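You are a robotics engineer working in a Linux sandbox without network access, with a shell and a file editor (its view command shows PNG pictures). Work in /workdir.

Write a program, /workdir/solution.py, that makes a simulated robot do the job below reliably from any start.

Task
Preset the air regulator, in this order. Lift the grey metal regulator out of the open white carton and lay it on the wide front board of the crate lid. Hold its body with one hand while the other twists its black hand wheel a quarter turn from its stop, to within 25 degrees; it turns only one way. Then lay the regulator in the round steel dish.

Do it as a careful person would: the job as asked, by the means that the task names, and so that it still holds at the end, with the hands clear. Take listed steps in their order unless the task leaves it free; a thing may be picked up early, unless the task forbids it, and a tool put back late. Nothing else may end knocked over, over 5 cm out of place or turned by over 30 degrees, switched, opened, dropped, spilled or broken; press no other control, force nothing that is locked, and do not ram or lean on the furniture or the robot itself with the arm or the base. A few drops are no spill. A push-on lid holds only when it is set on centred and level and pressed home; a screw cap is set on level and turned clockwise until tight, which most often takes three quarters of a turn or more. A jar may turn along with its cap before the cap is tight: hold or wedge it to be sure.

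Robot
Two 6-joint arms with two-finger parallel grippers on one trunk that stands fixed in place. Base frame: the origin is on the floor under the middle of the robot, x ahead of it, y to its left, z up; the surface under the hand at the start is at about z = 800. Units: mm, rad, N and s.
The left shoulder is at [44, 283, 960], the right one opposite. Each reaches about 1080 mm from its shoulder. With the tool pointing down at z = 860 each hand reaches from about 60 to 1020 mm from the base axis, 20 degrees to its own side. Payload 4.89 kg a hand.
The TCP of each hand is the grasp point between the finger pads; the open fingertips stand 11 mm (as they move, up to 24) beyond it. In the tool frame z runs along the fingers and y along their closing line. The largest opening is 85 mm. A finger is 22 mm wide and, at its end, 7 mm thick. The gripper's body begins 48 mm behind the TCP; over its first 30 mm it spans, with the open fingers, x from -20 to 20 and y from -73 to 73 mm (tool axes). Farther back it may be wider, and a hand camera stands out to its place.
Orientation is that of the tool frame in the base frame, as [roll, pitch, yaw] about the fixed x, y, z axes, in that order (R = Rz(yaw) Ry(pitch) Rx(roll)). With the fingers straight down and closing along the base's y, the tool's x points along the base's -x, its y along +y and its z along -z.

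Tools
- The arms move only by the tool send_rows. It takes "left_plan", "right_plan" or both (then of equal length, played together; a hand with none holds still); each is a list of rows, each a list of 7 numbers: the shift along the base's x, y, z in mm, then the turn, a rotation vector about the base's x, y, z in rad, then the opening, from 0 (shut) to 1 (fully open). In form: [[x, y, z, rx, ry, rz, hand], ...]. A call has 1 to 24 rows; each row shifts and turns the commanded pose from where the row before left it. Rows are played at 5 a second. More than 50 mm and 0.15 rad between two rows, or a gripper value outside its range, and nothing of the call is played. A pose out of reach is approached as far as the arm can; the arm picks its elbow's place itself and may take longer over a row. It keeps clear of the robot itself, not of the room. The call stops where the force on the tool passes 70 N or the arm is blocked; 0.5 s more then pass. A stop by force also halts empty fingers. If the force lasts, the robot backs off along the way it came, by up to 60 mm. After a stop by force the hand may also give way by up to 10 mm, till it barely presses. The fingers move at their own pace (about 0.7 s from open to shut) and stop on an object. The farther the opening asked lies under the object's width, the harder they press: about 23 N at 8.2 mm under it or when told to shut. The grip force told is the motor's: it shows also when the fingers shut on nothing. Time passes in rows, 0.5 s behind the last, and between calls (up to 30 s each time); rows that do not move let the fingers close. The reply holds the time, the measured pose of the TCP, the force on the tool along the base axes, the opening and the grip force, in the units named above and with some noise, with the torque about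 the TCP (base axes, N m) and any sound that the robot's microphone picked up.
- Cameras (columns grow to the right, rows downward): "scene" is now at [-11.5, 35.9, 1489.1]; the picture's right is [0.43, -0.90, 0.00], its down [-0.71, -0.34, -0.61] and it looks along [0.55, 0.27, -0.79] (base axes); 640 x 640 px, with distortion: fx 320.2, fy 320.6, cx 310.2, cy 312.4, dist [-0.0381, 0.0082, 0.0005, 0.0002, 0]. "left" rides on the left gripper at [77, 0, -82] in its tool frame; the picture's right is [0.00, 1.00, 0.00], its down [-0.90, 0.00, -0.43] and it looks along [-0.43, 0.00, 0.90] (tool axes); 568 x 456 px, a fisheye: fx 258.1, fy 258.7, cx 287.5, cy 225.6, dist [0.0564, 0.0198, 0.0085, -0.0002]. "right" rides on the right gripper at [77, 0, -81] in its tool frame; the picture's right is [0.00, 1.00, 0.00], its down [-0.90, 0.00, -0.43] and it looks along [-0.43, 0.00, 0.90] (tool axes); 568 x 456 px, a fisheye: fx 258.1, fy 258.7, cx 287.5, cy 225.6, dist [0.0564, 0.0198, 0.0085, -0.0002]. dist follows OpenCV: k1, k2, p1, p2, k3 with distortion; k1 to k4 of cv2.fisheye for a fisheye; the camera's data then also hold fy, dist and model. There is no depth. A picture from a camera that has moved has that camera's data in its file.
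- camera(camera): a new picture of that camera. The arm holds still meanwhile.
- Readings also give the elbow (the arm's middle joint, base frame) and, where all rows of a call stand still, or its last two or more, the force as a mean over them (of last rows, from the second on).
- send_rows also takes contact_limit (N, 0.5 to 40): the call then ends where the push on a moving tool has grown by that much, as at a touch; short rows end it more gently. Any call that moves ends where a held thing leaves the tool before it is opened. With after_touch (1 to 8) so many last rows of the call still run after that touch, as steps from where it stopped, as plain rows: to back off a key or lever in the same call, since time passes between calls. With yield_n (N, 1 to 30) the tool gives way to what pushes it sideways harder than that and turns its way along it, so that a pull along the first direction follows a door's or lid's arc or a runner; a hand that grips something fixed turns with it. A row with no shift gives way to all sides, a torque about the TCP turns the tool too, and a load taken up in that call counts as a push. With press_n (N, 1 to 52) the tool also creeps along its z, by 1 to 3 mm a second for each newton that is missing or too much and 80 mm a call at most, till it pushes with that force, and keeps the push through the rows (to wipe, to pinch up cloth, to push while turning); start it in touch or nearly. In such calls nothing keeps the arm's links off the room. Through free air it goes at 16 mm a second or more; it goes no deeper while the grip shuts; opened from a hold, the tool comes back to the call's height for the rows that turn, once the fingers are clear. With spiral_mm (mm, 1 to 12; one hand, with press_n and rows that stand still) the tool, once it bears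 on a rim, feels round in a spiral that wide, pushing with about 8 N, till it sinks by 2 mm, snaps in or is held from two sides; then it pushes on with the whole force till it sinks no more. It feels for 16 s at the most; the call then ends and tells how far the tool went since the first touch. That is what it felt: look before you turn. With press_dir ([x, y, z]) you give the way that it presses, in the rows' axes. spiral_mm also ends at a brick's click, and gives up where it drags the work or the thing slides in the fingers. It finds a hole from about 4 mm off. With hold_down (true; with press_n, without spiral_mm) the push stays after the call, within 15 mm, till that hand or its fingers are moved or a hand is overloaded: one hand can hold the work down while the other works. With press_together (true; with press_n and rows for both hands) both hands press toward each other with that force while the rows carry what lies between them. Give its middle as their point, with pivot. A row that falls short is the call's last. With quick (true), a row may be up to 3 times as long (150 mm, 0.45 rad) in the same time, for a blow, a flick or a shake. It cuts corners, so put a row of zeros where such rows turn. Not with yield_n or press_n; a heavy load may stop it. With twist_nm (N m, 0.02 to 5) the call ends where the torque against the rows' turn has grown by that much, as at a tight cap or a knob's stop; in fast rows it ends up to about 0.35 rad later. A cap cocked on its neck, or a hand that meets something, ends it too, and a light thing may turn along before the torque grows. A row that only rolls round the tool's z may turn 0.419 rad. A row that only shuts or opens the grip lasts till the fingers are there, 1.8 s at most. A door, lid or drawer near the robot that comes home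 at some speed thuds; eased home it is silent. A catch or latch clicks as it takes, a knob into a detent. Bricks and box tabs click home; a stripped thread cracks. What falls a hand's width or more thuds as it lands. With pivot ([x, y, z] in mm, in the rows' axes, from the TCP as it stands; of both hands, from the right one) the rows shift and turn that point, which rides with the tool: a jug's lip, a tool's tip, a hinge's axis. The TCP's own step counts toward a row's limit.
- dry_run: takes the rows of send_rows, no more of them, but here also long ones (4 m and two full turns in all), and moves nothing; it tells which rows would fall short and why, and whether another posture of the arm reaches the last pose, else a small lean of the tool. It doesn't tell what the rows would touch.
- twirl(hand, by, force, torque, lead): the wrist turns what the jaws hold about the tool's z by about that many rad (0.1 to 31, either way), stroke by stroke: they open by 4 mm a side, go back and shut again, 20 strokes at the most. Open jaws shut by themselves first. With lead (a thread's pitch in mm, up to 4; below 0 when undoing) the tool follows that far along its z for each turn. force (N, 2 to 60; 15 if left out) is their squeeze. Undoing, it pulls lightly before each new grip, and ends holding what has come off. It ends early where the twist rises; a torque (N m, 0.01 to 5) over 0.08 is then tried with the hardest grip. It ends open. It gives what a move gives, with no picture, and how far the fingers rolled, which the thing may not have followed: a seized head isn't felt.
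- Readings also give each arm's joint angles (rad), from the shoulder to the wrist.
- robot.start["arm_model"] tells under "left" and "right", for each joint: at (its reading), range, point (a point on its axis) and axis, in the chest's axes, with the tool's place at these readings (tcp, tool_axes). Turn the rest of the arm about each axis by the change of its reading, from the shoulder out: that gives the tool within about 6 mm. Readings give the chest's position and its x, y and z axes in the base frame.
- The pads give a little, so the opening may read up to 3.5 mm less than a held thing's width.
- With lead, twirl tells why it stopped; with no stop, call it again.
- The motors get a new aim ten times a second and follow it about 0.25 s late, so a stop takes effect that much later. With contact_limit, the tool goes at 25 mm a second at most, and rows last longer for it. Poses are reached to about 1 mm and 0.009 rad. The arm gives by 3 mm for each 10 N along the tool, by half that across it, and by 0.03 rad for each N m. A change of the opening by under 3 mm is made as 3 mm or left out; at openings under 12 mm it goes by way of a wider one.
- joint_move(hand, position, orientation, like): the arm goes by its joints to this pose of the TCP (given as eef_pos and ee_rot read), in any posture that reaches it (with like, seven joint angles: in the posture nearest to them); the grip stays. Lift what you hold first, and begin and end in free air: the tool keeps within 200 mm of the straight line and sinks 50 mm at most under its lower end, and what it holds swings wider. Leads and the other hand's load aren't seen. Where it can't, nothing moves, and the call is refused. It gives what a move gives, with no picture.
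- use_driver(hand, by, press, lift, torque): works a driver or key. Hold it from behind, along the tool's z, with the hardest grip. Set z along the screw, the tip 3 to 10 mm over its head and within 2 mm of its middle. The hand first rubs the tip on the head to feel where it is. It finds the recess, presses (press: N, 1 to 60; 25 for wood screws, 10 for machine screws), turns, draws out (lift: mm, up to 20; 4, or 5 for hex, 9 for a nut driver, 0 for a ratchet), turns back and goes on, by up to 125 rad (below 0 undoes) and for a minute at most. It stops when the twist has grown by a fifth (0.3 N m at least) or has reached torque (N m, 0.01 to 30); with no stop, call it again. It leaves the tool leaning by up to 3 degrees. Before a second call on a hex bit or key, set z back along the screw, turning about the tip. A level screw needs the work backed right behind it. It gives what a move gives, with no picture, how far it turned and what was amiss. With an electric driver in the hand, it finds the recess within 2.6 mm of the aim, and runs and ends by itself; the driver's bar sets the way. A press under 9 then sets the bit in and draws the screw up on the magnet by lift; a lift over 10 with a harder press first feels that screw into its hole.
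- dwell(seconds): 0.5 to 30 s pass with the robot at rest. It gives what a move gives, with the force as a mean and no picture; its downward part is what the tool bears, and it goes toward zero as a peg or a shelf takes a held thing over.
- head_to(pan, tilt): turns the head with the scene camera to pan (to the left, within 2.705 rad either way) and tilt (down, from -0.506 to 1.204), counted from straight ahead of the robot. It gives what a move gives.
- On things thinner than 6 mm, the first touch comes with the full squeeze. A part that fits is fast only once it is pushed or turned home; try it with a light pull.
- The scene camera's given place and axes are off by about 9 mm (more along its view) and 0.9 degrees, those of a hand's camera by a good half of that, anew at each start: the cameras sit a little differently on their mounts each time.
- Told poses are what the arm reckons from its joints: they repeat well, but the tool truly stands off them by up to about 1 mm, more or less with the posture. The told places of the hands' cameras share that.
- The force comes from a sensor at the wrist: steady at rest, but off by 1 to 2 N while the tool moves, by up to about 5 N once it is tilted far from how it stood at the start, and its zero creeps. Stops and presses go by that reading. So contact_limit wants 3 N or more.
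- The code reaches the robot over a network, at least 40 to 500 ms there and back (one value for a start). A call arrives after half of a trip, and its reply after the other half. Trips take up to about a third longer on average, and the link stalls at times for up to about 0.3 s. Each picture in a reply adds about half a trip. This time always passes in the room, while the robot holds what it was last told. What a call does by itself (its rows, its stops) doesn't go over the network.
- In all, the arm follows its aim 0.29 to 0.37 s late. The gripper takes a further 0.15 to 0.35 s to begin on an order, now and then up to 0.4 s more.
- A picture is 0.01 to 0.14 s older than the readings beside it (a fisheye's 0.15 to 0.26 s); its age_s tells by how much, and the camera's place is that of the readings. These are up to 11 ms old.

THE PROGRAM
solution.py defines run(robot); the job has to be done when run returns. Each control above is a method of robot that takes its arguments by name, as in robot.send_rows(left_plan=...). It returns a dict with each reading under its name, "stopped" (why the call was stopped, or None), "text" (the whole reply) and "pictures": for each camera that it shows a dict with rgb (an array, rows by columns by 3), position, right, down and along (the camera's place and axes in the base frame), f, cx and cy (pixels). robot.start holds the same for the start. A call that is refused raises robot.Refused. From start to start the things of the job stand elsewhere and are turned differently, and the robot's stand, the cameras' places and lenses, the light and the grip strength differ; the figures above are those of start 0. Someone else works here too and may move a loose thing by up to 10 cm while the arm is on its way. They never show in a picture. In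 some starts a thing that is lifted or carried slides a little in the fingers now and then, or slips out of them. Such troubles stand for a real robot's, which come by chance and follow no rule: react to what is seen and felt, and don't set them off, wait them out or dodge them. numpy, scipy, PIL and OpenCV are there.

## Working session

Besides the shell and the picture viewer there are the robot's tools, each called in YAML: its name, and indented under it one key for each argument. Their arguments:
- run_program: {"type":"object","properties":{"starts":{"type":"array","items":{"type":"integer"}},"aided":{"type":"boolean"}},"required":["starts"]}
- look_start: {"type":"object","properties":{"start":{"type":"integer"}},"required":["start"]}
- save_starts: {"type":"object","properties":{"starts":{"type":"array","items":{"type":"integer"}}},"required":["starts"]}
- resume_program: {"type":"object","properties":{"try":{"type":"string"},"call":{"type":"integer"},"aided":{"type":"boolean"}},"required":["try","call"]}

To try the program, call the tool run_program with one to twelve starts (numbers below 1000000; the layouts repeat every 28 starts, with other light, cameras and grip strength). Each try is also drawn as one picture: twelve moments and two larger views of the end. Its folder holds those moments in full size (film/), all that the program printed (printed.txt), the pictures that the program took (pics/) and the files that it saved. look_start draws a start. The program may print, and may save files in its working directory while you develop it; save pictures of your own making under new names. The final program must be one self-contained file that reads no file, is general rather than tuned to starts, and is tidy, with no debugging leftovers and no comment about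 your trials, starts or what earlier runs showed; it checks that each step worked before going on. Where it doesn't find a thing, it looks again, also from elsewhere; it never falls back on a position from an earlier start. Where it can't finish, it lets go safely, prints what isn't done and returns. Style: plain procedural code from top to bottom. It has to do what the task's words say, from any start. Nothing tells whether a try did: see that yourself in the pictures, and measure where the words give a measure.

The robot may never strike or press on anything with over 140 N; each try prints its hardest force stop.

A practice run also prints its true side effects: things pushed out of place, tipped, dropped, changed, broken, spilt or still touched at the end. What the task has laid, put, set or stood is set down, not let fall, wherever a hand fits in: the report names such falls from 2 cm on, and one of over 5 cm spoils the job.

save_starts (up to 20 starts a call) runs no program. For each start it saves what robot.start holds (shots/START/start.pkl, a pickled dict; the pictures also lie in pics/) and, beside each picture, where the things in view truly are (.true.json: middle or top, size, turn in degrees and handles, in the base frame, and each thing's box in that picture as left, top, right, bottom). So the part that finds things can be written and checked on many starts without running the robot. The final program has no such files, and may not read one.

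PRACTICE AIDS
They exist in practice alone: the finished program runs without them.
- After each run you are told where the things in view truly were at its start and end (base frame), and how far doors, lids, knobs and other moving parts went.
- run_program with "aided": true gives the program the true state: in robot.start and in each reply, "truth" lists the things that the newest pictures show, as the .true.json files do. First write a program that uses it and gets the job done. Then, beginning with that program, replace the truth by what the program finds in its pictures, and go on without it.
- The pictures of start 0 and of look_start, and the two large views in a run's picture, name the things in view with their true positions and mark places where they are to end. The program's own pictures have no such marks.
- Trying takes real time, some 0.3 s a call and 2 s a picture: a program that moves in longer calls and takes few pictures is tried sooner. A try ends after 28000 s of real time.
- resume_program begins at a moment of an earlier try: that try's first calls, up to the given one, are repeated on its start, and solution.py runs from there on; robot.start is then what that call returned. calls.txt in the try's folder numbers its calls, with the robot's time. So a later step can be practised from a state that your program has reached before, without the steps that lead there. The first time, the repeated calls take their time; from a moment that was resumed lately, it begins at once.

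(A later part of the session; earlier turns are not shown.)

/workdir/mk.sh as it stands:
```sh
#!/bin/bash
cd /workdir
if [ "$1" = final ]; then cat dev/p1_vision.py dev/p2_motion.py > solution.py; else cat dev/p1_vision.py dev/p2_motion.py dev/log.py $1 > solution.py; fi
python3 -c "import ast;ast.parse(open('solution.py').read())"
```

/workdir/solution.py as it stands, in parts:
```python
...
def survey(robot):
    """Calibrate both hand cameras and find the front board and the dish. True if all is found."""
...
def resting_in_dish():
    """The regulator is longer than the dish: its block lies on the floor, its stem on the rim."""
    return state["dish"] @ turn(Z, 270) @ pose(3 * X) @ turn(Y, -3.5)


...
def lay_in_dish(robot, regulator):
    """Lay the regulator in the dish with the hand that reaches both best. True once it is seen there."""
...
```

```bash
cd /workdir && cat dev/log.py && cat > /tmp/drv.py <<'EOF'

def do_job(robot):
    if not survey(robot):
        return "no survey"
    if not lay_in_dish(robot, resting_in_dish()):
        return "the regulator is not in the dish"
    return None
EOF
./mk.sh /tmp/drv.py && tail -30 solution.py
```

```text
# ================= dev logging (not part of the final program)
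import pickle as _pk, functools as _ft
np.set_printoptions(suppress=True, precision=1, linewidth=200)
import builtins as _b
_logf = open('log.txt', 'w')
def print(*a):
    _b.print(*a, file=_logf, flush=True)
    if 'one:' in str(a[0]): _b.print(*a)
_L = {'n': 0, 'T': {}, 'calls': 0}
class _Logged:
    def __init__(s, robot): s.r = robot; s.start = robot.start; s.Refused = robot.Refused
    def __getattr__(s, name):
        def call(**kw):
            r = getattr(s.r, name)(**kw); _L['calls'] += 1
            if name == 'camera':
                _L['n'] += 1
                d = dict(r); d['state'] = {k: v for k, v in state['now'].items() if k not in ('pictures', 'arm_model', 'truth')}
                d['mount'] = state['mount'][kw['camera']]; d['stack'] = list(_L['stack'])
                _pk.dump(d, open('p%02d.pkl' % _L['n'], 'wb'))
                _L['T'] = {t['name']: t for t in r.get('truth', [])}
            else:
                extra = [l for l in r['text'].split('\n') if 'sound' in l.lower() or 'heard' in l.lower()]
                if r['stopped'] or extra:
                    h = 'left' if 'left_plan' in kw else 'right'
                    print('   #%d t=%.1f %s STOP %s' % (_L['calls'], r['t'], h, str(r['stopped'])[11:70]), r[h + '_eef_pos'], 'F', r[h + '_force'], 'T', r[h + '_torque'], 'w', r[h + '_width'], extra)
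            return r
        return call
def _true():
    t = _L['T'].get('air regulator'); w = _L['T'].get('regulator hand wheel')
    if not t: return None
    c = np.array(t['centre']); a = math.radians(t['yaw']); x = np.array([math.cos(a), math.sin(a), 0])
    if w: x = unit(-unit(np.array(w['axis'])) + 2 * unit(np.array(w['centre']) - c))
    y = unit(np.cross(Z, x)); return pose(c, np.column_stack([x, y, np.cross(x, y)]))
def _err(A, B):
    D = inverse(A) @ B; return np.r_[D[:3, 3], np.degrees(Rotation.from_matrix(D[:3, :3]).as_rotvec())]
def _desc(T):
    if T is None: return 'None'
    s = '%s h%.0f p%.0f r%.0f' % (T[:3, 3].round(0), heading(T), math.degrees(math.asin(T[2, 0])), math.degrees(math.asin(T[2, 1])))
    Tt = _true(); w = _L['T'].get('regulator hand wheel')
    return s + (' err %s' % _err(Tt, T) if Tt is not None else '') + (' wheel %.0f' % w['now'] if w else '')
_L['stack'] = []
def _wrap(name, report):
    f = globals()[name]
    @_ft.wraps(f)
    def g(*a, **k):
        _L['stack'].append(name)
        try: out = f(*a, **k)
        finally: _L['stack'].pop()
        s = report(out, *a, **k)
        if s: print('#%d p%02d %s: %s' % (_L['calls'], _L['n'], name, s))
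        return out
    globals()[name] = g
def _fr(o, *a, **k):
    _L['sup'] = o[1]; _L['best'] = max(_L.get('best', 0), o[1])
    return '%.2f %s' % (o[1], _desc(o[0])) if _L['stack'][-1] == 'twist_wheel' else None
def _ll(o, *a, **k): _L['sc'] = _L.get('sc', []) + [o * _L['sup']]
def _sr(o, *a, **k):
    sc = _L.pop('sc', [0]); return '%.2f/%.2f n%d %s' % (max(sc), sc[-1], len(sc), _desc(o))
def _fd(o, *a, **k):
    t = _L['T'].get('parts dish')
    return '%.2f %s' % (o[1], o[0][:3, 3].round(0)) + (' err %s' % (o[0][:3, 3] - np.array(t['top']) - 28 * Z) if t else '')
_wrap('fit_regulator', _fr); _wrap('fit_dish', _fd); _wrap('looks_like_regulator', _ll); _wrap('see_regulator', _sr)
_ch = check_hold
def check_hold(v, h): _L['best'] = 0; return _ch(v, h)
_wrap('check_hold', lambda o, v, h: '%.2f %s slid %s' % (_L['best'], _desc(v['tool'] @ o), _err(h, o)))
_wrap('find_mount', lambda o, *a: o[1] < .8 and '%.2f %s' % (o[1], _err(np.eye(4), o[0])))
_wrap('find_board', lambda o, *a: '%s true %s' % (o and round(o), _L['T'].get('front lid board', {}).get('top')))
_wrap('set_fingers', lambda o, r, h, op: op == 0 and '%s w %.1f F %s' % (h, o, state['now'][h + '_force']))
_wrap('move', lambda o, r, h, *w, **k: not o and not state['now']['stopped'] and 'NOT REACHED %s %s off %.1f %.1f %s' % (h, w[-1][:3, 3], *apart(tool_pose(h), w[-1]), state['now'][h + '_joint angles']))
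_wrap('grip', lambda o, r, h, T, g: [n for n in ('DEEP', 'HOLDING', 'SHALLOW', 'NARROW', 'ENDS') if globals()[n] is g][0] + (' FAILED' if o is None else ''))
for _n in ('set_down', 'lay_on_board', 'preset_wheel', 'lay_in_dish', 'hover_over', 'descend', 'carry', 'bring_to_dish'):
    _wrap(_n, lambda o, *a, **k: (o is None or o is False) and 'FAILED')
_wrap('twist_wheel', lambda o, *a, **k: 'turned %.1f' % o)
_wrap('let_go', lambda o, *a, **k: 'done')
for _n in ('survey', 'find_regulator'): _wrap(_n, lambda o, *a, **k: None)
_run = run
def run(robot): _run(_Logged(robot))
    return '%.2f %s' % (o[1], _desc(o[0])) if _L['stack'][-1] == 'twist_wheel' else None
def _ll(o, *a, **k): _L['sc'] = _L.get('sc', []) + [o * _L['sup']]
def _sr(o, *a, **k):
    sc = _L.pop('sc', [0]); return '%.2f/%.2f n%d %s' % (max(sc), sc[-1], len(sc), _desc(o))
def _fd(o, *a, **k):
    t = _L['T'].get('parts dish')
    return '%.2f %s' % (o[1], o[0][:3, 3].round(0)) + (' err %s' % (o[0][:3, 3] - np.array(t['top']) - 28 * Z) if t else '')
_wrap('fit_regulator', _fr); _wrap('fit_dish', _fd); _wrap('looks_like_regulator', _ll); _wrap('see_regulator', _sr)
_ch = check_hold
def check_hold(v, h): _L['best'] = 0; return _ch(v, h)
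_wrap('check_hold', lambda o, v, h: '%.2f %s slid %s' % (_L['best'], _desc(v['tool'] @ o), _err(h, o)))
_wrap('find_mount', lambda o, *a: o[1] < .8 and '%.2f %s' % (o[1], _err(np.eye(4), o[0])))
_wrap('find_board', lambda o, *a: '%s true %s' % (o and round(o), _L['T'].get('front lid board', {}).get('top')))
_wrap('set_fingers', lambda o, r, h, op: op == 0 and '%s w %.1f F %s' % (h, o, state['now'][h + '_force']))
_wrap('move', lambda o, r, h, *w, **k: not o and not state['now']['stopped'] and 'NOT REACHED %s %s off %.1f %.1f %s' % (h, w[-1][:3, 3], *apart(tool_pose(h), w[-1]), state['now'][h + '_joint angles']))
_wrap('grip', lambda o, r, h, T, g: [n for n in ('DEEP', 'HOLDING', 'SHALLOW', 'NARROW', 'ENDS') if globals()[n] is g][0] + (' FAILED' if o is None else ''))
for _n in ('set_down', 'lay_on_board', 'preset_wheel', 'lay_in_dish', 'hover_over', 'descend', 'carry', 'bring_to_dish'):
    _wrap(_n, lambda o, *a, **k: (o is None or o is False) and 'FAILED')
_wrap('twist_wheel', lambda o, *a, **k: 'turned %.1f' % o)
_wrap('let_go', lambda o, *a, **k: 'done')
for _n in ('survey', 'find_regulator'): _wrap(_n, lambda o, *a, **k: None)
_run = run
def run(robot): _run(_Logged(robot))

def do_job(robot):
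    if not survey(robot):
        return "no survey"
    if not lay_in_dish(robot, resting_in_dish()):
        return "the regulator is not in the dish"
    return None
```

resume_program:
  try: "014_start29"
  call: 107
  aided: true

```text
start 29: the program ran to its end; ended at 238 s after 33 calls; force stops 0; side effects: air regulator was let fall 4 cm into its place; picture: runs/016_start29/film.png
truly, at the start (base frame, mm): air regulator middle [901.0, 191.0, 828.0], turned -88.0 degrees; front lid board top [465.0, 20.0, 817.0], turned -90.0 degrees; regulator hand wheel middle [904.0, 96.0, 828.0], turned to -0.0 degrees (shut 0.0, open 2160.0); parts dish top [486.0, -214.0, 831.0], turned 58.0 degrees; 14 mm O-ring middle [714.0, -180.0, 802.0], turned -90.0 degrees; o-ring bag middle [695.0, -165.0, 804.0]; 53 mm O-ring middle [666.0, -167.0, 804.0], turned -90.0 degrees; 14 mm O-ring middle [727.0, -173.0, 803.0], turned -90.0 degrees; 45 mm O-ring middle [674.0, -154.0, 808.0], turned -90.0 degrees; 14 mm O-ring middle [714.0, -165.0, 802.0], turned -90.0 degrees; flat flange gasket middle [666.0, -165.0, 801.0], turned -90.0 degrees; adjustable spanner middle [690.0, -440.0, 808.0], turned -65.0 degrees; 9 x 16 x 3.5 mm stem seal middle [672.0, -159.0, 803.0], turned -90.0 degrees; small o-ring bag middle [720.0, -165.0, 802.0]; steel hex nipple middle [782.0, -169.0, 810.0], turned 88.0 degrees; steel parts dish middle [486.0, -214.0, 838.0], turned 58.0 degrees
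truly, at the end (base frame, mm): air regulator middle [492.0, -210.0, 861.0], turned -90.0 degrees; front lid board top [465.0, 20.0, 817.0], turned -90.0 degrees; regulator hand wheel middle [492.0, -305.0, 864.0], turned to 88.3 degrees (shut 0.0, open 2160.0); parts dish top [492.0, -206.0, 831.0], turned 44.0 degrees; regulator adjusting screw middle [492.0, -286.0, 863.0], slid to 0.3 (shut 0.0, open 8.0); steel parts dish middle [492.0, -206.0, 838.0], turned 44.0 degrees; 53 mm O-ring middle [666.0, -167.0, 804.0], turned -90.0 degrees; 45 mm O-ring middle [674.0, -154.0, 808.0], turned -90.0 degrees; flat flange gasket middle [666.0, -165.0, 801.0], turned -90.0 degrees; 9 x 16 x 3.5 mm stem seal middle [672.0, -159.0, 803.0], turned -90.0 degrees; o-ring bag middle [695.0, -165.0, 804.0]; 8 x 20 x 6 mm valve seat middle [655.0, 212.0, 804.0], turned -90.0 degrees; 28 x 50 x 5 mm rod seal middle [678.0, -53.0, 804.0], turned -90.0 degrees; grey wiper ring middle [685.0, 252.0, 805.0], turned -90.0 degrees; 14 mm O-ring middle [714.0, -180.0, 802.0], turned -90.0 degrees; 14 mm O-ring middle [714.0, -165.0, 802.0], turned -90.0 degrees
truly, parts that move: regulator hand wheel turns from 0 (shut) to 2160 (open) degrees: -0 at the start, -0 to 88.6 on the way, 88.3 at the end; regulator adjusting screw slides from 0 (shut) to 8 (open) mm: 0.3 at the start, 0.3 to 0.3 on the way, 0.3 at the end
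Done: the regulator is preset and lies in the dish.
```

```bash
cd /workdir && ./mk.sh && tail -3 solution.py
```

```text
for _n in ('survey', 'find_regulator'): _wrap(_n, lambda o, *a, **k: None)
_run = run
def run(robot): _run(_Logged(robot))
```

run_program:
  starts: [31,32,35,37,38,41,43,46,47,28]
  aided: true

```text
start 31: the program ran to its end; ended at 179 s after 88 calls; force stops 0; side effects: none; picture: runs/017_start31/film.png
truly, at the start (base frame, mm): air regulator middle [951.0, 191.0, 828.0], turned -88.0 degrees; front lid board top [515.0, 20.0, 817.0], turned -90.0 degrees; regulator hand wheel middle [954.0, 96.0, 828.0], turned to -0.0 degrees (shut 0.0, open 2160.0); parts dish top [509.0, -262.0, 831.0], turned -44.0 degrees; steel parts dish middle [509.0, -262.0, 838.0], turned -44.0 degrees; 8 x 20 x 6 mm valve seat middle [705.0, 212.0, 804.0], turned -90.0 degrees; grey wiper ring middle [735.0, 252.0, 805.0], turned -90.0 degrees; grey guide bush middle [760.0, 252.0, 808.0], turned -55.0 degrees; rubber valve cup middle [735.0, 212.0, 806.0], turned -90.0 degrees; small bush bag middle [758.0, 253.0, 803.0]; small cup bag middle [746.0, 213.0, 804.0]; chevron seal set middle [722.0, 158.0, 814.0], turned -90.0 degrees; valve parts bag middle [763.0, 230.0, 805.0]; adjustable spanner middle [740.0, -440.0, 808.0], turned -65.0 degrees; 53 mm O-ring middle [716.0, -167.0, 804.0], turned -90.0 degrees; flat flange gasket middle [716.0, -165.0, 801.0], turned -90.0 degrees
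truly, at the end (base frame, mm): air regulator middle [509.0, -264.0, 859.0], turned -90.0 degrees; front lid board top [515.0, 20.0, 817.0], turned -90.0 degrees; regulator hand wheel middle [508.0, -358.0, 864.0], turned to 89.0 degrees (shut 0.0, open 2160.0); parts dish top [509.0, -262.0, 831.0], turned -44.0 degrees; regulator adjusting screw middle [509.0, -339.0, 863.0], slid to 0.3 (shut 0.0, open 8.0); steel parts dish middle [509.0, -262.0, 838.0], turned -44.0 degrees; 53 mm O-ring middle [716.0, -167.0, 804.0], turned -90.0 degrees; flat flange gasket middle [716.0, -165.0, 801.0], turned -90.0 degrees; 45 mm O-ring middle [724.0, -154.0, 808.0], turned -90.0 degrees; 9 x 16 x 3.5 mm stem seal middle [722.0, -159.0, 803.0], turned -90.0 degrees; o-ring bag middle [745.0, -165.0, 804.0]; 14 mm O-ring middle [764.0, -180.0, 802.0], turned -90.0 degrees; 14 mm O-ring middle [764.0, -165.0, 802.0], turned -90.0 degrees; small o-ring bag middle [770.0, -165.0, 802.0]; 14 mm O-ring middle [777.0, -173.0, 803.0], turned -90.0 degrees; 32 mm O-ring middle [740.0, 470.0, 802.0], turned -90.0 degrees
truly, parts that move: regulator hand wheel turns from 0 (shut) to 2160 (open) degrees: -0 at the start, -0 to 89.1 on the way, 89 at the end; carton lid turns from 0 (shut) to 150 (open) degrees: 150 at the start, 150 to 150 on the way, 150 at the end; regulator adjusting screw slides from 0 (shut) to 8 (open) mm: -0 at the start, -0 to 0.3 on the way, 0.3 at the end
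Done: the regulator is preset and lies in the dish.

start 32: the program ran to its end; ended at 157 s after 84 calls; force stops 0; side effects: none; picture: runs/017_start32/film.png
truly, at the start (base frame, mm): air regulator middle [851.0, 241.0, 828.0], turned -88.0 degrees; front lid board top [415.0, 70.0, 817.0], turned -90.0 degrees; regulator hand wheel middle [854.0, 146.0, 828.0], turned to -0.0 degrees (shut 0.0, open 2160.0); parts dish top [481.0, -194.0, 831.0], turned 82.0 degrees; steel parts dish middle [481.0, -194.0, 838.0], turned 82.0 degrees; grey guide bush middle [660.0, 302.0, 808.0], turned -55.0 degrees; rubber valve cup middle [635.0, 262.0, 806.0], turned -90.0 degrees; chevron seal set middle [622.0, 208.0, 814.0], turned -90.0 degrees; chevron seal set middle [668.0, 208.0, 814.0], turned -90.0 degrees; valve parts bag middle [663.0, 281.0, 805.0]; small cup bag middle [646.0, 263.0, 804.0]; grey wiper ring middle [635.0, 302.0, 805.0], turned -90.0 degrees; small bush bag middle [658.0, 303.0, 803.0]; chevron seal set middle [648.0, 169.0, 821.0], turned 122.0 degrees; 8 x 20 x 6 mm valve seat middle [605.0, 262.0, 804.0], turned -90.0 degrees; dark red port plug middle [622.0, 208.0, 806.0], turned -90.0 degrees
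truly, at the end (base frame, mm): air regulator middle [481.0, -197.0, 859.0], turned -90.0 degrees; front lid board top [415.0, 70.0, 817.0], turned -90.0 degrees; regulator hand wheel middle [482.0, -291.0, 864.0], turned to 87.7 degrees (shut 0.0, open 2160.0); parts dish top [481.0, -194.0, 831.0], turned 82.0 degrees; regulator adjusting screw middle [482.0, -272.0, 863.0], slid to 0.3 (shut 0.0, open 8.0); steel parts dish middle [481.0, -194.0, 838.0], turned 82.0 degrees; 53 mm O-ring middle [616.0, -117.0, 804.0], turned -90.0 degrees; 45 mm O-ring middle [624.0, -104.0, 808.0], turned -90.0 degrees; flat flange gasket middle [616.0, -115.0, 801.0], turned -90.0 degrees; 9 x 16 x 3.5 mm stem seal middle [622.0, -109.0, 803.0], turned -90.0 degrees; o-ring bag middle [645.0, -115.0, 804.0]; 14 mm O-ring middle [664.0, -130.0, 802.0], turned -90.0 degrees; 14 mm O-ring middle [664.0, -115.0, 802.0], turned -90.0 degrees; 32 mm O-ring middle [640.0, 520.0, 802.0], turned -90.0 degrees; small o-ring bag middle [670.0, -115.0, 802.0]; 14 mm O-ring middle [677.0, -123.0, 803.0], turned -90.0 degrees
truly, parts that move: regulator hand wheel turns from 0 (shut) to 2160 (open) degrees: -0 at the start, -0 to 87.8 on the way, 87.7 at the end; carton lid turns from 0 (shut) to 150 (open) degrees: 150 at the start, 150 to 150 on the way, 150 at the end; regulator adjusting screw slides from 0 (shut) to 8 (open) mm: -0 at the start, -0 to 0.3 on the way, 0.3 at the end
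Done: the regulator is preset and lies in the dish.

start 35: the program ran to its end; ended at 125 s after 82 calls; force stops 0; side effects: none; picture: runs/017_start35/film.png
truly, at the start (base frame, mm): air regulator middle [951.0, 191.0, 828.0], turned -88.0 degrees; front lid board top [515.0, 20.0, 817.0], turned -90.0 degrees; parts dish top [561.0, -21.0, 831.0], turned -86.0 degrees; 45 mm O-ring middle [724.0, -154.0, 808.0], turned -90.0 degrees; 53 mm O-ring middle [716.0, -167.0, 804.0], turned -90.0 degrees; steel parts dish middle [561.0, -21.0, 838.0], turned -86.0 degrees; 9 x 16 x 3.5 mm stem seal middle [722.0, -159.0, 803.0], turned -90.0 degrees; flat flange gasket middle [716.0, -165.0, 801.0], turned -90.0 degrees; o-ring bag middle [745.0, -165.0, 804.0]; 14 mm O-ring middle [764.0, -165.0, 802.0], turned -90.0 degrees; 14 mm O-ring middle [764.0, -180.0, 802.0], turned -90.0 degrees; 46 mm O-ring middle [749.0, -51.0, 815.0], turned -91.0 degrees; small o-ring bag middle [770.0, -165.0, 802.0]; 28 x 50 x 5 mm rod seal middle [728.0, -53.0, 804.0], turned -90.0 degrees; 28 x 50 x 7 mm rod seal middle [746.0, -57.0, 810.0], turned -90.0 degrees; 14 mm O-ring middle [777.0, -173.0, 803.0], turned -90.0 degrees
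truly, at the end (base frame, mm): air regulator middle [562.0, -25.0, 859.0], turned -90.0 degrees; front lid board top [515.0, 20.0, 817.0], turned -90.0 degrees; regulator hand wheel middle [562.0, -120.0, 864.0], turned to 87.5 degrees (shut 0.0, open 2160.0); parts dish top [561.0, -21.0, 831.0], turned -86.0 degrees; regulator adjusting screw middle [562.0, -101.0, 863.0], slid to 0.3 (shut 0.0, open 8.0); steel parts dish middle [561.0, -21.0, 838.0], turned -86.0 degrees; 64 mm O-ring middle [721.0, 27.0, 817.0], turned -90.0 degrees; 43 x 59 x 6.5 mm piston seal middle [715.0, 26.0, 812.0], turned -90.0 degrees; 28 x 50 x 5 mm rod seal middle [728.0, -53.0, 804.0], turned -90.0 degrees; 46 mm O-ring middle [749.0, -51.0, 815.0], turned -91.0 degrees; 28 x 50 x 7 mm rod seal middle [746.0, -57.0, 810.0], turned -90.0 degrees; grey rubber washer middle [734.0, -56.0, 801.0], turned -90.0 degrees; 42 x 65 x 7 mm piston seal middle [723.0, 25.0, 805.0], turned -90.0 degrees; grey rubber diaphragm middle [717.0, 26.0, 801.0], turned -90.0 degrees; 45 mm O-ring middle [724.0, -154.0, 808.0], turned -90.0 degrees; rod seal bag middle [746.0, -63.0, 805.0]
truly, parts that move: carton lid turns from 0 (shut) to 150 (open) degrees: 150 at the start, 150 to 150 on the way, 150 at the end; regulator hand wheel turns from 0 (shut) to 2160 (open) degrees: -0 at the start, -0 to 87.6 on the way, 87.5 at the end; regulator adjusting screw slides from 0 (shut) to 8 (open) mm: -0 at the start, -0 to 0.3 on the way, 0.3 at the end
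Done: the regulator is preset and lies in the dish.

start 37: the program ran to its end; ended at 141 s after 84 calls; force stops 0; side effects: none; picture: runs/017_start37/film.png
truly, at the start (base frame, mm): air regulator middle [901.0, 191.0, 828.0], turned -88.0 degrees; front lid board top [465.0, 20.0, 817.0], turned -90.0 degrees; regulator hand wheel middle [904.0, 96.0, 828.0], turned to -0.0 degrees (shut 0.0, open 2160.0); parts dish top [393.0, -285.0, 831.0], turned 100.0 degrees; grey wiper ring middle [685.0, 252.0, 805.0], turned -90.0 degrees; grey guide bush middle [710.0, 252.0, 808.0], turned -55.0 degrees; small bush bag middle [708.0, 253.0, 803.0]; valve parts bag middle [713.0, 231.0, 805.0]; rubber valve cup middle [685.0, 212.0, 806.0], turned -90.0 degrees; 8 x 20 x 6 mm valve seat middle [655.0, 212.0, 804.0], turned -90.0 degrees; small cup bag middle [696.0, 213.0, 804.0]; 32 mm O-ring middle [725.0, 445.0, 802.0], turned -90.0 degrees; 32 mm O-ring middle [690.0, 470.0, 802.0], turned -90.0 degrees; 53 mm O-ring middle [666.0, -167.0, 804.0], turned -90.0 degrees; 45 mm O-ring middle [674.0, -154.0, 808.0], turned -90.0 degrees; open poly bag middle [732.0, 458.0, 801.0]
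truly, at the end (base frame, mm): air regulator middle [392.0, -289.0, 859.0], turned -90.0 degrees; front lid board top [465.0, 20.0, 817.0], turned -90.0 degrees; regulator hand wheel middle [392.0, -384.0, 865.0], turned to 87.5 degrees (shut 0.0, open 2160.0); regulator adjusting screw middle [392.0, -364.0, 863.0], slid to 0.3 (shut 0.0, open 8.0); steel parts dish middle [393.0, -285.0, 838.0], turned 100.0 degrees; 32 mm O-ring middle [690.0, 470.0, 802.0], turned -90.0 degrees; 32 mm O-ring middle [725.0, 445.0, 802.0], turned -90.0 degrees; open poly bag middle [732.0, 458.0, 801.0]; grey wiper ring middle [685.0, 252.0, 805.0], turned -90.0 degrees; 8 x 20 x 6 mm valve seat middle [655.0, 212.0, 804.0], turned -90.0 degrees; grey guide bush middle [710.0, 252.0, 808.0], turned -55.0 degrees; small bush bag middle [708.0, 253.0, 803.0]; 53 mm O-ring middle [666.0, -167.0, 804.0], turned -90.0 degrees; rubber valve cup middle [685.0, 212.0, 806.0], turned -90.0 degrees; flat flange gasket middle [666.0, -165.0, 801.0], turned -90.0 degrees; 9 x 16 x 3.5 mm stem seal middle [672.0, -159.0, 803.0], turned -90.0 degrees
truly, parts that move: regulator hand wheel turns from 0 (shut) to 2160 (open) degrees: -0 at the start, -0 to 87.5 on the way, 87.5 at the end; carton lid turns from 0 (shut) to 150 (open) degrees: 150 at the start, 150 to 150 on the way, 150 at the end; regulator adjusting screw slides from 0 (shut) to 8 (open) mm: -0 at the start, -0 to 0.3 on the way, 0.3 at the end
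Done: the regulator is preset and lies in the dish.

start 38: the program ran to its end; ended at 195 s after 117 calls; force stops 0; side effects: none; picture: runs/017_start38/film.png
truly, at the start (base frame, mm): air regulator middle [851.0, 242.0, 828.0], turned -88.0 degrees; front lid board top [415.0, 70.0, 817.0], turned -90.0 degrees; regulator hand wheel middle [854.0, 147.0, 828.0], turned to -0.0 degrees (shut 0.0, open 2160.0); parts dish top [419.0, -369.0, 831.0], turned -172.0 degrees; 45 mm O-ring middle [624.0, -104.0, 808.0], turned -90.0 degrees; 53 mm O-ring middle [616.0, -117.0, 804.0], turned -90.0 degrees; 9 x 16 x 3.5 mm stem seal middle [622.0, -109.0, 803.0], turned -90.0 degrees; flat flange gasket middle [616.0, -115.0, 801.0], turned -90.0 degrees; o-ring bag middle [645.0, -115.0, 804.0]; chevron seal set middle [622.0, 208.0, 814.0], turned -90.0 degrees; small o-ring bag middle [670.0, -115.0, 802.0]; 8 x 20 x 6 mm valve seat middle [605.0, 262.0, 804.0], turned -90.0 degrees; rubber valve cup middle [635.0, 262.0, 806.0], turned -90.0 degrees; thermal switch middle [605.0, 178.0, 804.0], turned -88.0 degrees; chevron seal set middle [648.0, 169.0, 821.0], turned 122.0 degrees; grey wiper ring middle [635.0, 302.0, 805.0], turned -90.0 degrees
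truly, at the end (base frame, mm): air regulator middle [418.0, -373.0, 859.0], turned -91.0 degrees; front lid board top [415.0, 70.0, 817.0], turned -90.0 degrees; regulator hand wheel middle [417.0, -468.0, 864.0], turned to 89.9 degrees (shut 0.0, open 2160.0); regulator adjusting screw middle [417.0, -448.0, 863.0], slid to 0.3 (shut 0.0, open 8.0); steel parts dish middle [419.0, -369.0, 838.0], turned -172.0 degrees; grey wiper ring middle [635.0, 302.0, 805.0], turned -90.0 degrees; 8 x 20 x 6 mm valve seat middle [605.0, 262.0, 804.0], turned -90.0 degrees; 32 mm O-ring middle [640.0, 520.0, 802.0], turned -90.0 degrees; grey guide bush middle [660.0, 302.0, 808.0], turned -55.0 degrees; small bush bag middle [658.0, 303.0, 803.0]; rubber valve cup middle [635.0, 262.0, 806.0], turned -90.0 degrees; 32 mm O-ring middle [675.0, 495.0, 802.0], turned -90.0 degrees; small cup bag middle [646.0, 263.0, 804.0]; valve parts bag middle [663.0, 281.0, 805.0]; open poly bag middle [682.0, 508.0, 801.0]; adjustable spanner middle [640.0, -390.0, 808.0], turned -65.0 degrees
truly, parts that move: regulator hand wheel turns from 0 (shut) to 2160 (open) degrees: -0 at the start, -0 to 90.2 on the way, 89.9 at the end; carton lid turns from 0 (shut) to 150 (open) degrees: 150 at the start, 150 to 150 on the way, 150 at the end; regulator adjusting screw slides from 0 (shut) to 8 (open) mm: -0 at the start, -0 to 0.3 on the way, 0.3 at the end
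Done: the regulator is preset and lies in the dish.

start 41: the program ran to its end; ended at 172 s after 84 calls; force stops 0; side effects: none; picture: runs/017_start41/film.png
truly, at the start (base frame, mm): air regulator middle [851.0, 142.0, 828.0], turned -88.0 degrees; front lid board top [415.0, -30.0, 817.0], turned -90.0 degrees; regulator hand wheel middle [854.0, 47.0, 828.0], turned to -0.0 degrees (shut 0.0, open 2160.0); parts dish top [440.0, -298.0, 831.0], turned -55.0 degrees; 8 x 20 x 6 mm valve seat middle [605.0, 162.0, 804.0], turned -90.0 degrees; chevron seal set middle [622.0, 108.0, 814.0], turned -90.0 degrees; rubber valve cup middle [635.0, 162.0, 806.0], turned -90.0 degrees; grey wiper ring middle [635.0, 202.0, 805.0], turned -90.0 degrees; 14 mm O-ring middle [664.0, -230.0, 802.0], turned -90.0 degrees; o-ring bag middle [645.0, -215.0, 804.0]; small cup bag middle [646.0, 163.0, 804.0]; 45 mm O-ring middle [624.0, -204.0, 808.0], turned -90.0 degrees; 53 mm O-ring middle [616.0, -217.0, 804.0], turned -90.0 degrees; grey guide bush middle [660.0, 202.0, 808.0], turned -55.0 degrees; 14 mm O-ring middle [677.0, -223.0, 803.0], turned -90.0 degrees; 14 mm O-ring middle [664.0, -215.0, 802.0], turned -90.0 degrees
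truly, at the end (base frame, mm): air regulator middle [439.0, -302.0, 859.0], turned -90.0 degrees; front lid board top [415.0, -30.0, 817.0], turned -90.0 degrees; regulator hand wheel middle [439.0, -397.0, 865.0], turned to 87.9 degrees (shut 0.0, open 2160.0); parts dish top [440.0, -298.0, 831.0], turned -55.0 degrees; regulator adjusting screw middle [439.0, -377.0, 863.0], slid to 0.3 (shut 0.0, open 8.0); steel parts dish middle [440.0, -298.0, 838.0], turned -55.0 degrees; 32 mm O-ring middle [640.0, 420.0, 802.0], turned -90.0 degrees; 53 mm O-ring middle [616.0, -217.0, 804.0], turned -90.0 degrees; flat flange gasket middle [616.0, -215.0, 801.0], turned -90.0 degrees; 45 mm O-ring middle [624.0, -204.0, 808.0], turned -90.0 degrees; 9 x 16 x 3.5 mm stem seal middle [622.0, -209.0, 803.0], turned -90.0 degrees; 32 mm O-ring middle [675.0, 395.0, 802.0], turned -90.0 degrees; open poly bag middle [682.0, 408.0, 801.0]; o-ring bag middle [645.0, -215.0, 804.0]; 14 mm O-ring middle [664.0, -230.0, 802.0], turned -90.0 degrees; 14 mm O-ring middle [664.0, -215.0, 802.0], turned -90.0 degrees
truly, parts that move: regulator hand wheel turns from 0 (shut) to 2160 (open) degrees: -0 at the start, -0 to 88 on the way, 87.9 at the end; carton lid turns from 0 (shut) to 150 (open) degrees: 150 at the start, 150 to 150 on the way, 150 at the end; regulator adjusting screw slides from 0 (shut) to 8 (open) mm: -0 at the start, -0 to 0.3 on the way, 0.3 at the end
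Done: the regulator is preset and lies in the dish.

start 43: the program ran to its end; ended at 208 s after 114 calls; force stops 0; side effects: none; picture: runs/017_start43/film.png
truly, at the start (base frame, mm): air regulator middle [851.0, 191.0, 828.0], turned -88.0 degrees; front lid board top [415.0, 20.0, 817.0], turned -90.0 degrees; regulator hand wheel middle [854.0, 96.0, 828.0], turned to -0.0 degrees (shut 0.0, open 2160.0); parts dish top [426.0, -136.0, 831.0], turned 111.0 degrees; 45 mm O-ring middle [624.0, -154.0, 808.0], turned -90.0 degrees; o-ring bag middle [645.0, -165.0, 804.0]; 14 mm O-ring middle [664.0, -180.0, 802.0], turned -90.0 degrees; 53 mm O-ring middle [616.0, -167.0, 804.0], turned -90.0 degrees; 14 mm O-ring middle [677.0, -173.0, 803.0], turned -90.0 degrees; 9 x 16 x 3.5 mm stem seal middle [622.0, -159.0, 803.0], turned -90.0 degrees; 14 mm O-ring middle [664.0, -165.0, 802.0], turned -90.0 degrees; flat flange gasket middle [616.0, -165.0, 801.0], turned -90.0 degrees; small o-ring bag middle [670.0, -165.0, 802.0]; steel hex nipple middle [732.0, -169.0, 810.0], turned 88.0 degrees; push-in elbow middle [739.0, -117.0, 812.0], turned 177.0 degrees; 46 mm O-ring middle [649.0, -51.0, 815.0], turned -91.0 degrees
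truly, at the end (base frame, mm): air regulator middle [428.0, -140.0, 859.0], turned -90.0 degrees; front lid board top [415.0, 20.0, 817.0], turned -90.0 degrees; regulator hand wheel middle [428.0, -235.0, 865.0], turned to 88.3 degrees (shut 0.0, open 2160.0); parts dish top [426.0, -136.0, 831.0], turned 111.0 degrees; regulator adjusting screw middle [428.0, -215.0, 863.0], slid to 0.3 (shut 0.0, open 8.0); steel parts dish middle [426.0, -136.0, 838.0], turned 111.0 degrees; adjustable spanner middle [640.0, -440.0, 808.0], turned -65.0 degrees; 53 mm O-ring middle [616.0, -167.0, 804.0], turned -90.0 degrees; 45 mm O-ring middle [624.0, -154.0, 808.0], turned -90.0 degrees; flat flange gasket middle [616.0, -165.0, 801.0], turned -90.0 degrees; 9 x 16 x 3.5 mm stem seal middle [622.0, -159.0, 803.0], turned -90.0 degrees; o-ring bag middle [645.0, -165.0, 804.0]; 28 x 50 x 5 mm rod seal middle [628.0, -53.0, 804.0], turned -90.0 degrees; 14 mm O-ring middle [664.0, -180.0, 802.0], turned -90.0 degrees; 14 mm O-ring middle [664.0, -165.0, 802.0], turned -90.0 degrees; grey rubber washer middle [634.0, -55.0, 801.0], turned -90.0 degrees
truly, parts that move: regulator hand wheel turns from 0 (shut) to 2160 (open) degrees: -0 at the start, -0 to 88.6 on the way, 88.3 at the end; carton lid turns from 0 (shut) to 150 (open) degrees: 150 at the start, 150 to 150 on the way, 150 at the end; regulator adjusting screw slides from 0 (shut) to 8 (open) mm: -0 at the start, -0 to 0.3 on the way, 0.3 at the end
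Done: the regulator is preset and lies in the dish.

start 46: the program ran to its end; ended at 160 s after 84 calls; force stops 0; side effects: none; picture: runs/017_start46/film.png
truly, at the start (base frame, mm): air regulator middle [901.0, 191.0, 828.0], turned -88.0 degrees; front lid board top [465.0, 20.0, 817.0], turned -90.0 degrees; regulator hand wheel middle [904.0, 96.0, 828.0], turned to -0.0 degrees (shut 0.0, open 2160.0); parts dish top [436.0, -338.0, 831.0], turned 156.0 degrees; steel parts dish middle [436.0, -338.0, 838.0], turned 156.0 degrees; 8 x 20 x 6 mm valve seat middle [655.0, 212.0, 804.0], turned -90.0 degrees; chevron seal set middle [672.0, 158.0, 814.0], turned -90.0 degrees; grey wiper ring middle [685.0, 252.0, 805.0], turned -90.0 degrees; rubber valve cup middle [685.0, 212.0, 806.0], turned -90.0 degrees; grey guide bush middle [710.0, 252.0, 808.0], turned -55.0 degrees; small cup bag middle [696.0, 213.0, 804.0]; small bush bag middle [708.0, 253.0, 803.0]; valve parts bag middle [713.0, 231.0, 805.0]; chevron seal set middle [698.0, 119.0, 821.0], turned 122.0 degrees; chevron seal set middle [718.0, 158.0, 814.0], turned -90.0 degrees; thermal switch middle [655.0, 127.0, 804.0], turned -88.0 degrees
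truly, at the end (base frame, mm): air regulator middle [433.0, -344.0, 859.0], turned -90.0 degrees; front lid board top [465.0, 20.0, 817.0], turned -90.0 degrees; regulator hand wheel middle [432.0, -438.0, 865.0], turned to 89.9 degrees (shut 0.0, open 2160.0); regulator adjusting screw middle [432.0, -419.0, 864.0], slid to 0.3 (shut 0.0, open 8.0); steel parts dish middle [436.0, -338.0, 838.0], turned 156.0 degrees; 32 mm O-ring middle [690.0, 470.0, 802.0], turned -90.0 degrees; 32 mm O-ring middle [725.0, 445.0, 802.0], turned -90.0 degrees; open poly bag middle [732.0, 458.0, 801.0]; grey wiper ring middle [685.0, 252.0, 805.0], turned -90.0 degrees; 53 mm O-ring middle [666.0, -167.0, 804.0], turned -90.0 degrees; 8 x 20 x 6 mm valve seat middle [655.0, 212.0, 804.0], turned -90.0 degrees; flat flange gasket middle [666.0, -165.0, 801.0], turned -90.0 degrees; 9 x 16 x 3.5 mm stem seal middle [672.0, -159.0, 803.0], turned -90.0 degrees; 45 mm O-ring middle [674.0, -154.0, 808.0], turned -90.0 degrees; grey guide bush middle [710.0, 252.0, 808.0], turned -55.0 degrees; small bush bag middle [708.0, 253.0, 803.0]
truly, parts that move: regulator hand wheel turns from 0 (shut) to 2160 (open) degrees: -0 at the start, -0 to 90 on the way, 89.9 at the end; carton lid turns from 0 (shut) to 150 (open) degrees: 150 at the start, 150 to 150 on the way, 150 at the end; regulator adjusting screw slides from 0 (shut) to 8 (open) mm: -0 at the start, -0 to 0.3 on the way, 0.3 at the end
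Done: the regulator is preset and lies in the dish.

start 47: the program ran to its end; ended at 181 s after 96 calls; force stops 0; side effects: none; picture: runs/017_start47/film.png
truly, at the start (base frame, mm): air regulator middle [901.0, 241.0, 828.0], turned -88.0 degrees; front lid board top [465.0, 70.0, 817.0], turned -90.0 degrees; regulator hand wheel middle [904.0, 146.0, 828.0], turned to -0.0 degrees (shut 0.0, open 2160.0); parts dish top [490.0, -197.0, 831.0], turned -10.0 degrees; steel parts dish middle [490.0, -197.0, 838.0], turned -10.0 degrees; chevron seal set middle [672.0, 208.0, 814.0], turned -90.0 degrees; 8 x 20 x 6 mm valve seat middle [655.0, 262.0, 804.0], turned -90.0 degrees; thermal switch middle [655.0, 177.0, 804.0], turned -88.0 degrees; chevron seal set middle [698.0, 169.0, 821.0], turned 122.0 degrees; rubber valve cup middle [685.0, 262.0, 806.0], turned -90.0 degrees; oval rubber gasket cap middle [673.0, 137.0, 805.0], turned -56.0 degrees; small cup bag middle [696.0, 263.0, 804.0]; grey wiper ring middle [685.0, 302.0, 805.0], turned -90.0 degrees; chevron seal set middle [718.0, 208.0, 814.0], turned -90.0 degrees; 64 mm O-ring middle [671.0, 77.0, 817.0], turned -90.0 degrees; 43 x 59 x 6.5 mm piston seal middle [665.0, 76.0, 812.0], turned -90.0 degrees
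truly, at the end (base frame, mm): air regulator middle [490.0, -202.0, 859.0], turned -90.0 degrees; front lid board top [465.0, 70.0, 817.0], turned -90.0 degrees; regulator hand wheel middle [490.0, -297.0, 865.0], turned to 88.2 degrees (shut 0.0, open 2160.0); parts dish top [490.0, -197.0, 831.0], turned -10.0 degrees; regulator adjusting screw middle [490.0, -278.0, 863.0], slid to 0.3 (shut 0.0, open 8.0); steel parts dish middle [490.0, -197.0, 838.0], turned -10.0 degrees; 53 mm O-ring middle [666.0, -117.0, 804.0], turned -90.0 degrees; flat flange gasket middle [666.0, -115.0, 801.0], turned -90.0 degrees; 45 mm O-ring middle [674.0, -104.0, 808.0], turned -90.0 degrees; 9 x 16 x 3.5 mm stem seal middle [672.0, -109.0, 803.0], turned -90.0 degrees; o-ring bag middle [695.0, -115.0, 804.0]; 14 mm O-ring middle [714.0, -130.0, 802.0], turned -90.0 degrees; 14 mm O-ring middle [714.0, -115.0, 802.0], turned -90.0 degrees; small o-ring bag middle [720.0, -115.0, 802.0]; 32 mm O-ring middle [690.0, 520.0, 802.0], turned -90.0 degrees; 14 mm O-ring middle [727.0, -123.0, 803.0], turned -90.0 degrees
truly, parts that move: regulator hand wheel turns from 0 (shut) to 2160 (open) degrees: -0 at the start, -0 to 88.2 on the way, 88.2 at the end; carton lid turns from 0 (shut) to 150 (open) degrees: 150 at the start, 150 to 150 on the way, 150 at the end; regulator adjusting screw slides from 0 (shut) to 8 (open) mm: -0 at the start, -0 to 0.3 on the way, 0.3 at the end
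Done: the regulator is preset and lies in the dish.

start 28: the program ran to its end; ended at 156 s after 90 calls; force stops 0; side effects: none; picture: runs/017_start28/film.png
truly, at the start (base frame, mm): air regulator middle [851.0, 141.0, 828.0], turned -88.0 degrees; front lid board top [415.0, -30.0, 817.0], turned -90.0 degrees; regulator hand wheel middle [854.0, 46.0, 828.0], turned to -0.0 degrees (shut 0.0, open 2160.0); parts dish top [459.0, -208.0, 831.0], turned -25.0 degrees; grey wiper ring middle [635.0, 202.0, 805.0], turned -90.0 degrees; grey guide bush middle [660.0, 202.0, 808.0], turned -55.0 degrees; 45 mm O-ring middle [624.0, -204.0, 808.0], turned -90.0 degrees; 53 mm O-ring middle [616.0, -217.0, 804.0], turned -90.0 degrees; small bush bag middle [658.0, 203.0, 803.0]; 9 x 16 x 3.5 mm stem seal middle [622.0, -209.0, 803.0], turned -90.0 degrees; 8 x 20 x 6 mm valve seat middle [605.0, 162.0, 804.0], turned -90.0 degrees; flat flange gasket middle [616.0, -215.0, 801.0], turned -90.0 degrees; o-ring bag middle [644.0, -215.0, 804.0]; rubber valve cup middle [635.0, 162.0, 806.0], turned -90.0 degrees; valve parts bag middle [663.0, 181.0, 805.0]; 14 mm O-ring middle [664.0, -230.0, 802.0], turned -90.0 degrees
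truly, at the end (base frame, mm): air regulator middle [460.0, -210.0, 859.0], turned -89.0 degrees; front lid board top [415.0, -30.0, 817.0], turned -90.0 degrees; regulator hand wheel middle [461.0, -304.0, 864.0], turned to 87.5 degrees (shut 0.0, open 2160.0); parts dish top [459.0, -208.0, 831.0], turned -25.0 degrees; regulator adjusting screw middle [461.0, -285.0, 863.0], slid to 0.3 (shut 0.0, open 8.0); steel parts dish middle [459.0, -208.0, 838.0], turned -25.0 degrees; 45 mm O-ring middle [624.0, -204.0, 808.0], turned -90.0 degrees; 53 mm O-ring middle [616.0, -217.0, 804.0], turned -90.0 degrees; flat flange gasket middle [616.0, -215.0, 801.0], turned -90.0 degrees; 9 x 16 x 3.5 mm stem seal middle [622.0, -209.0, 803.0], turned -90.0 degrees; 32 mm O-ring middle [640.0, 420.0, 802.0], turned -90.0 degrees; 28 x 50 x 5 mm rod seal middle [628.0, -103.0, 804.0], turned -90.0 degrees; 46 mm O-ring middle [649.0, -101.0, 815.0], turned -91.0 degrees; 28 x 50 x 7 mm rod seal middle [646.0, -107.0, 810.0], turned -90.0 degrees; grey rubber washer middle [634.0, -105.0, 801.0], turned -90.0 degrees; o-ring bag middle [644.0, -215.0, 804.0]
truly, parts that move: regulator hand wheel turns from 0 (shut) to 2160 (open) degrees: -0 at the start, -0 to 87.8 on the way, 87.5 at the end; carton lid turns from 0 (shut) to 150 (open) degrees: 150 at the start, 150 to 150 on the way, 150 at the end; regulator adjusting screw slides from 0 (shut) to 8 (open) mm: -0 at the start, -0 to 0.3 on the way, 0.3 at the end
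Done: the regulator is preset and lies in the dish.
```

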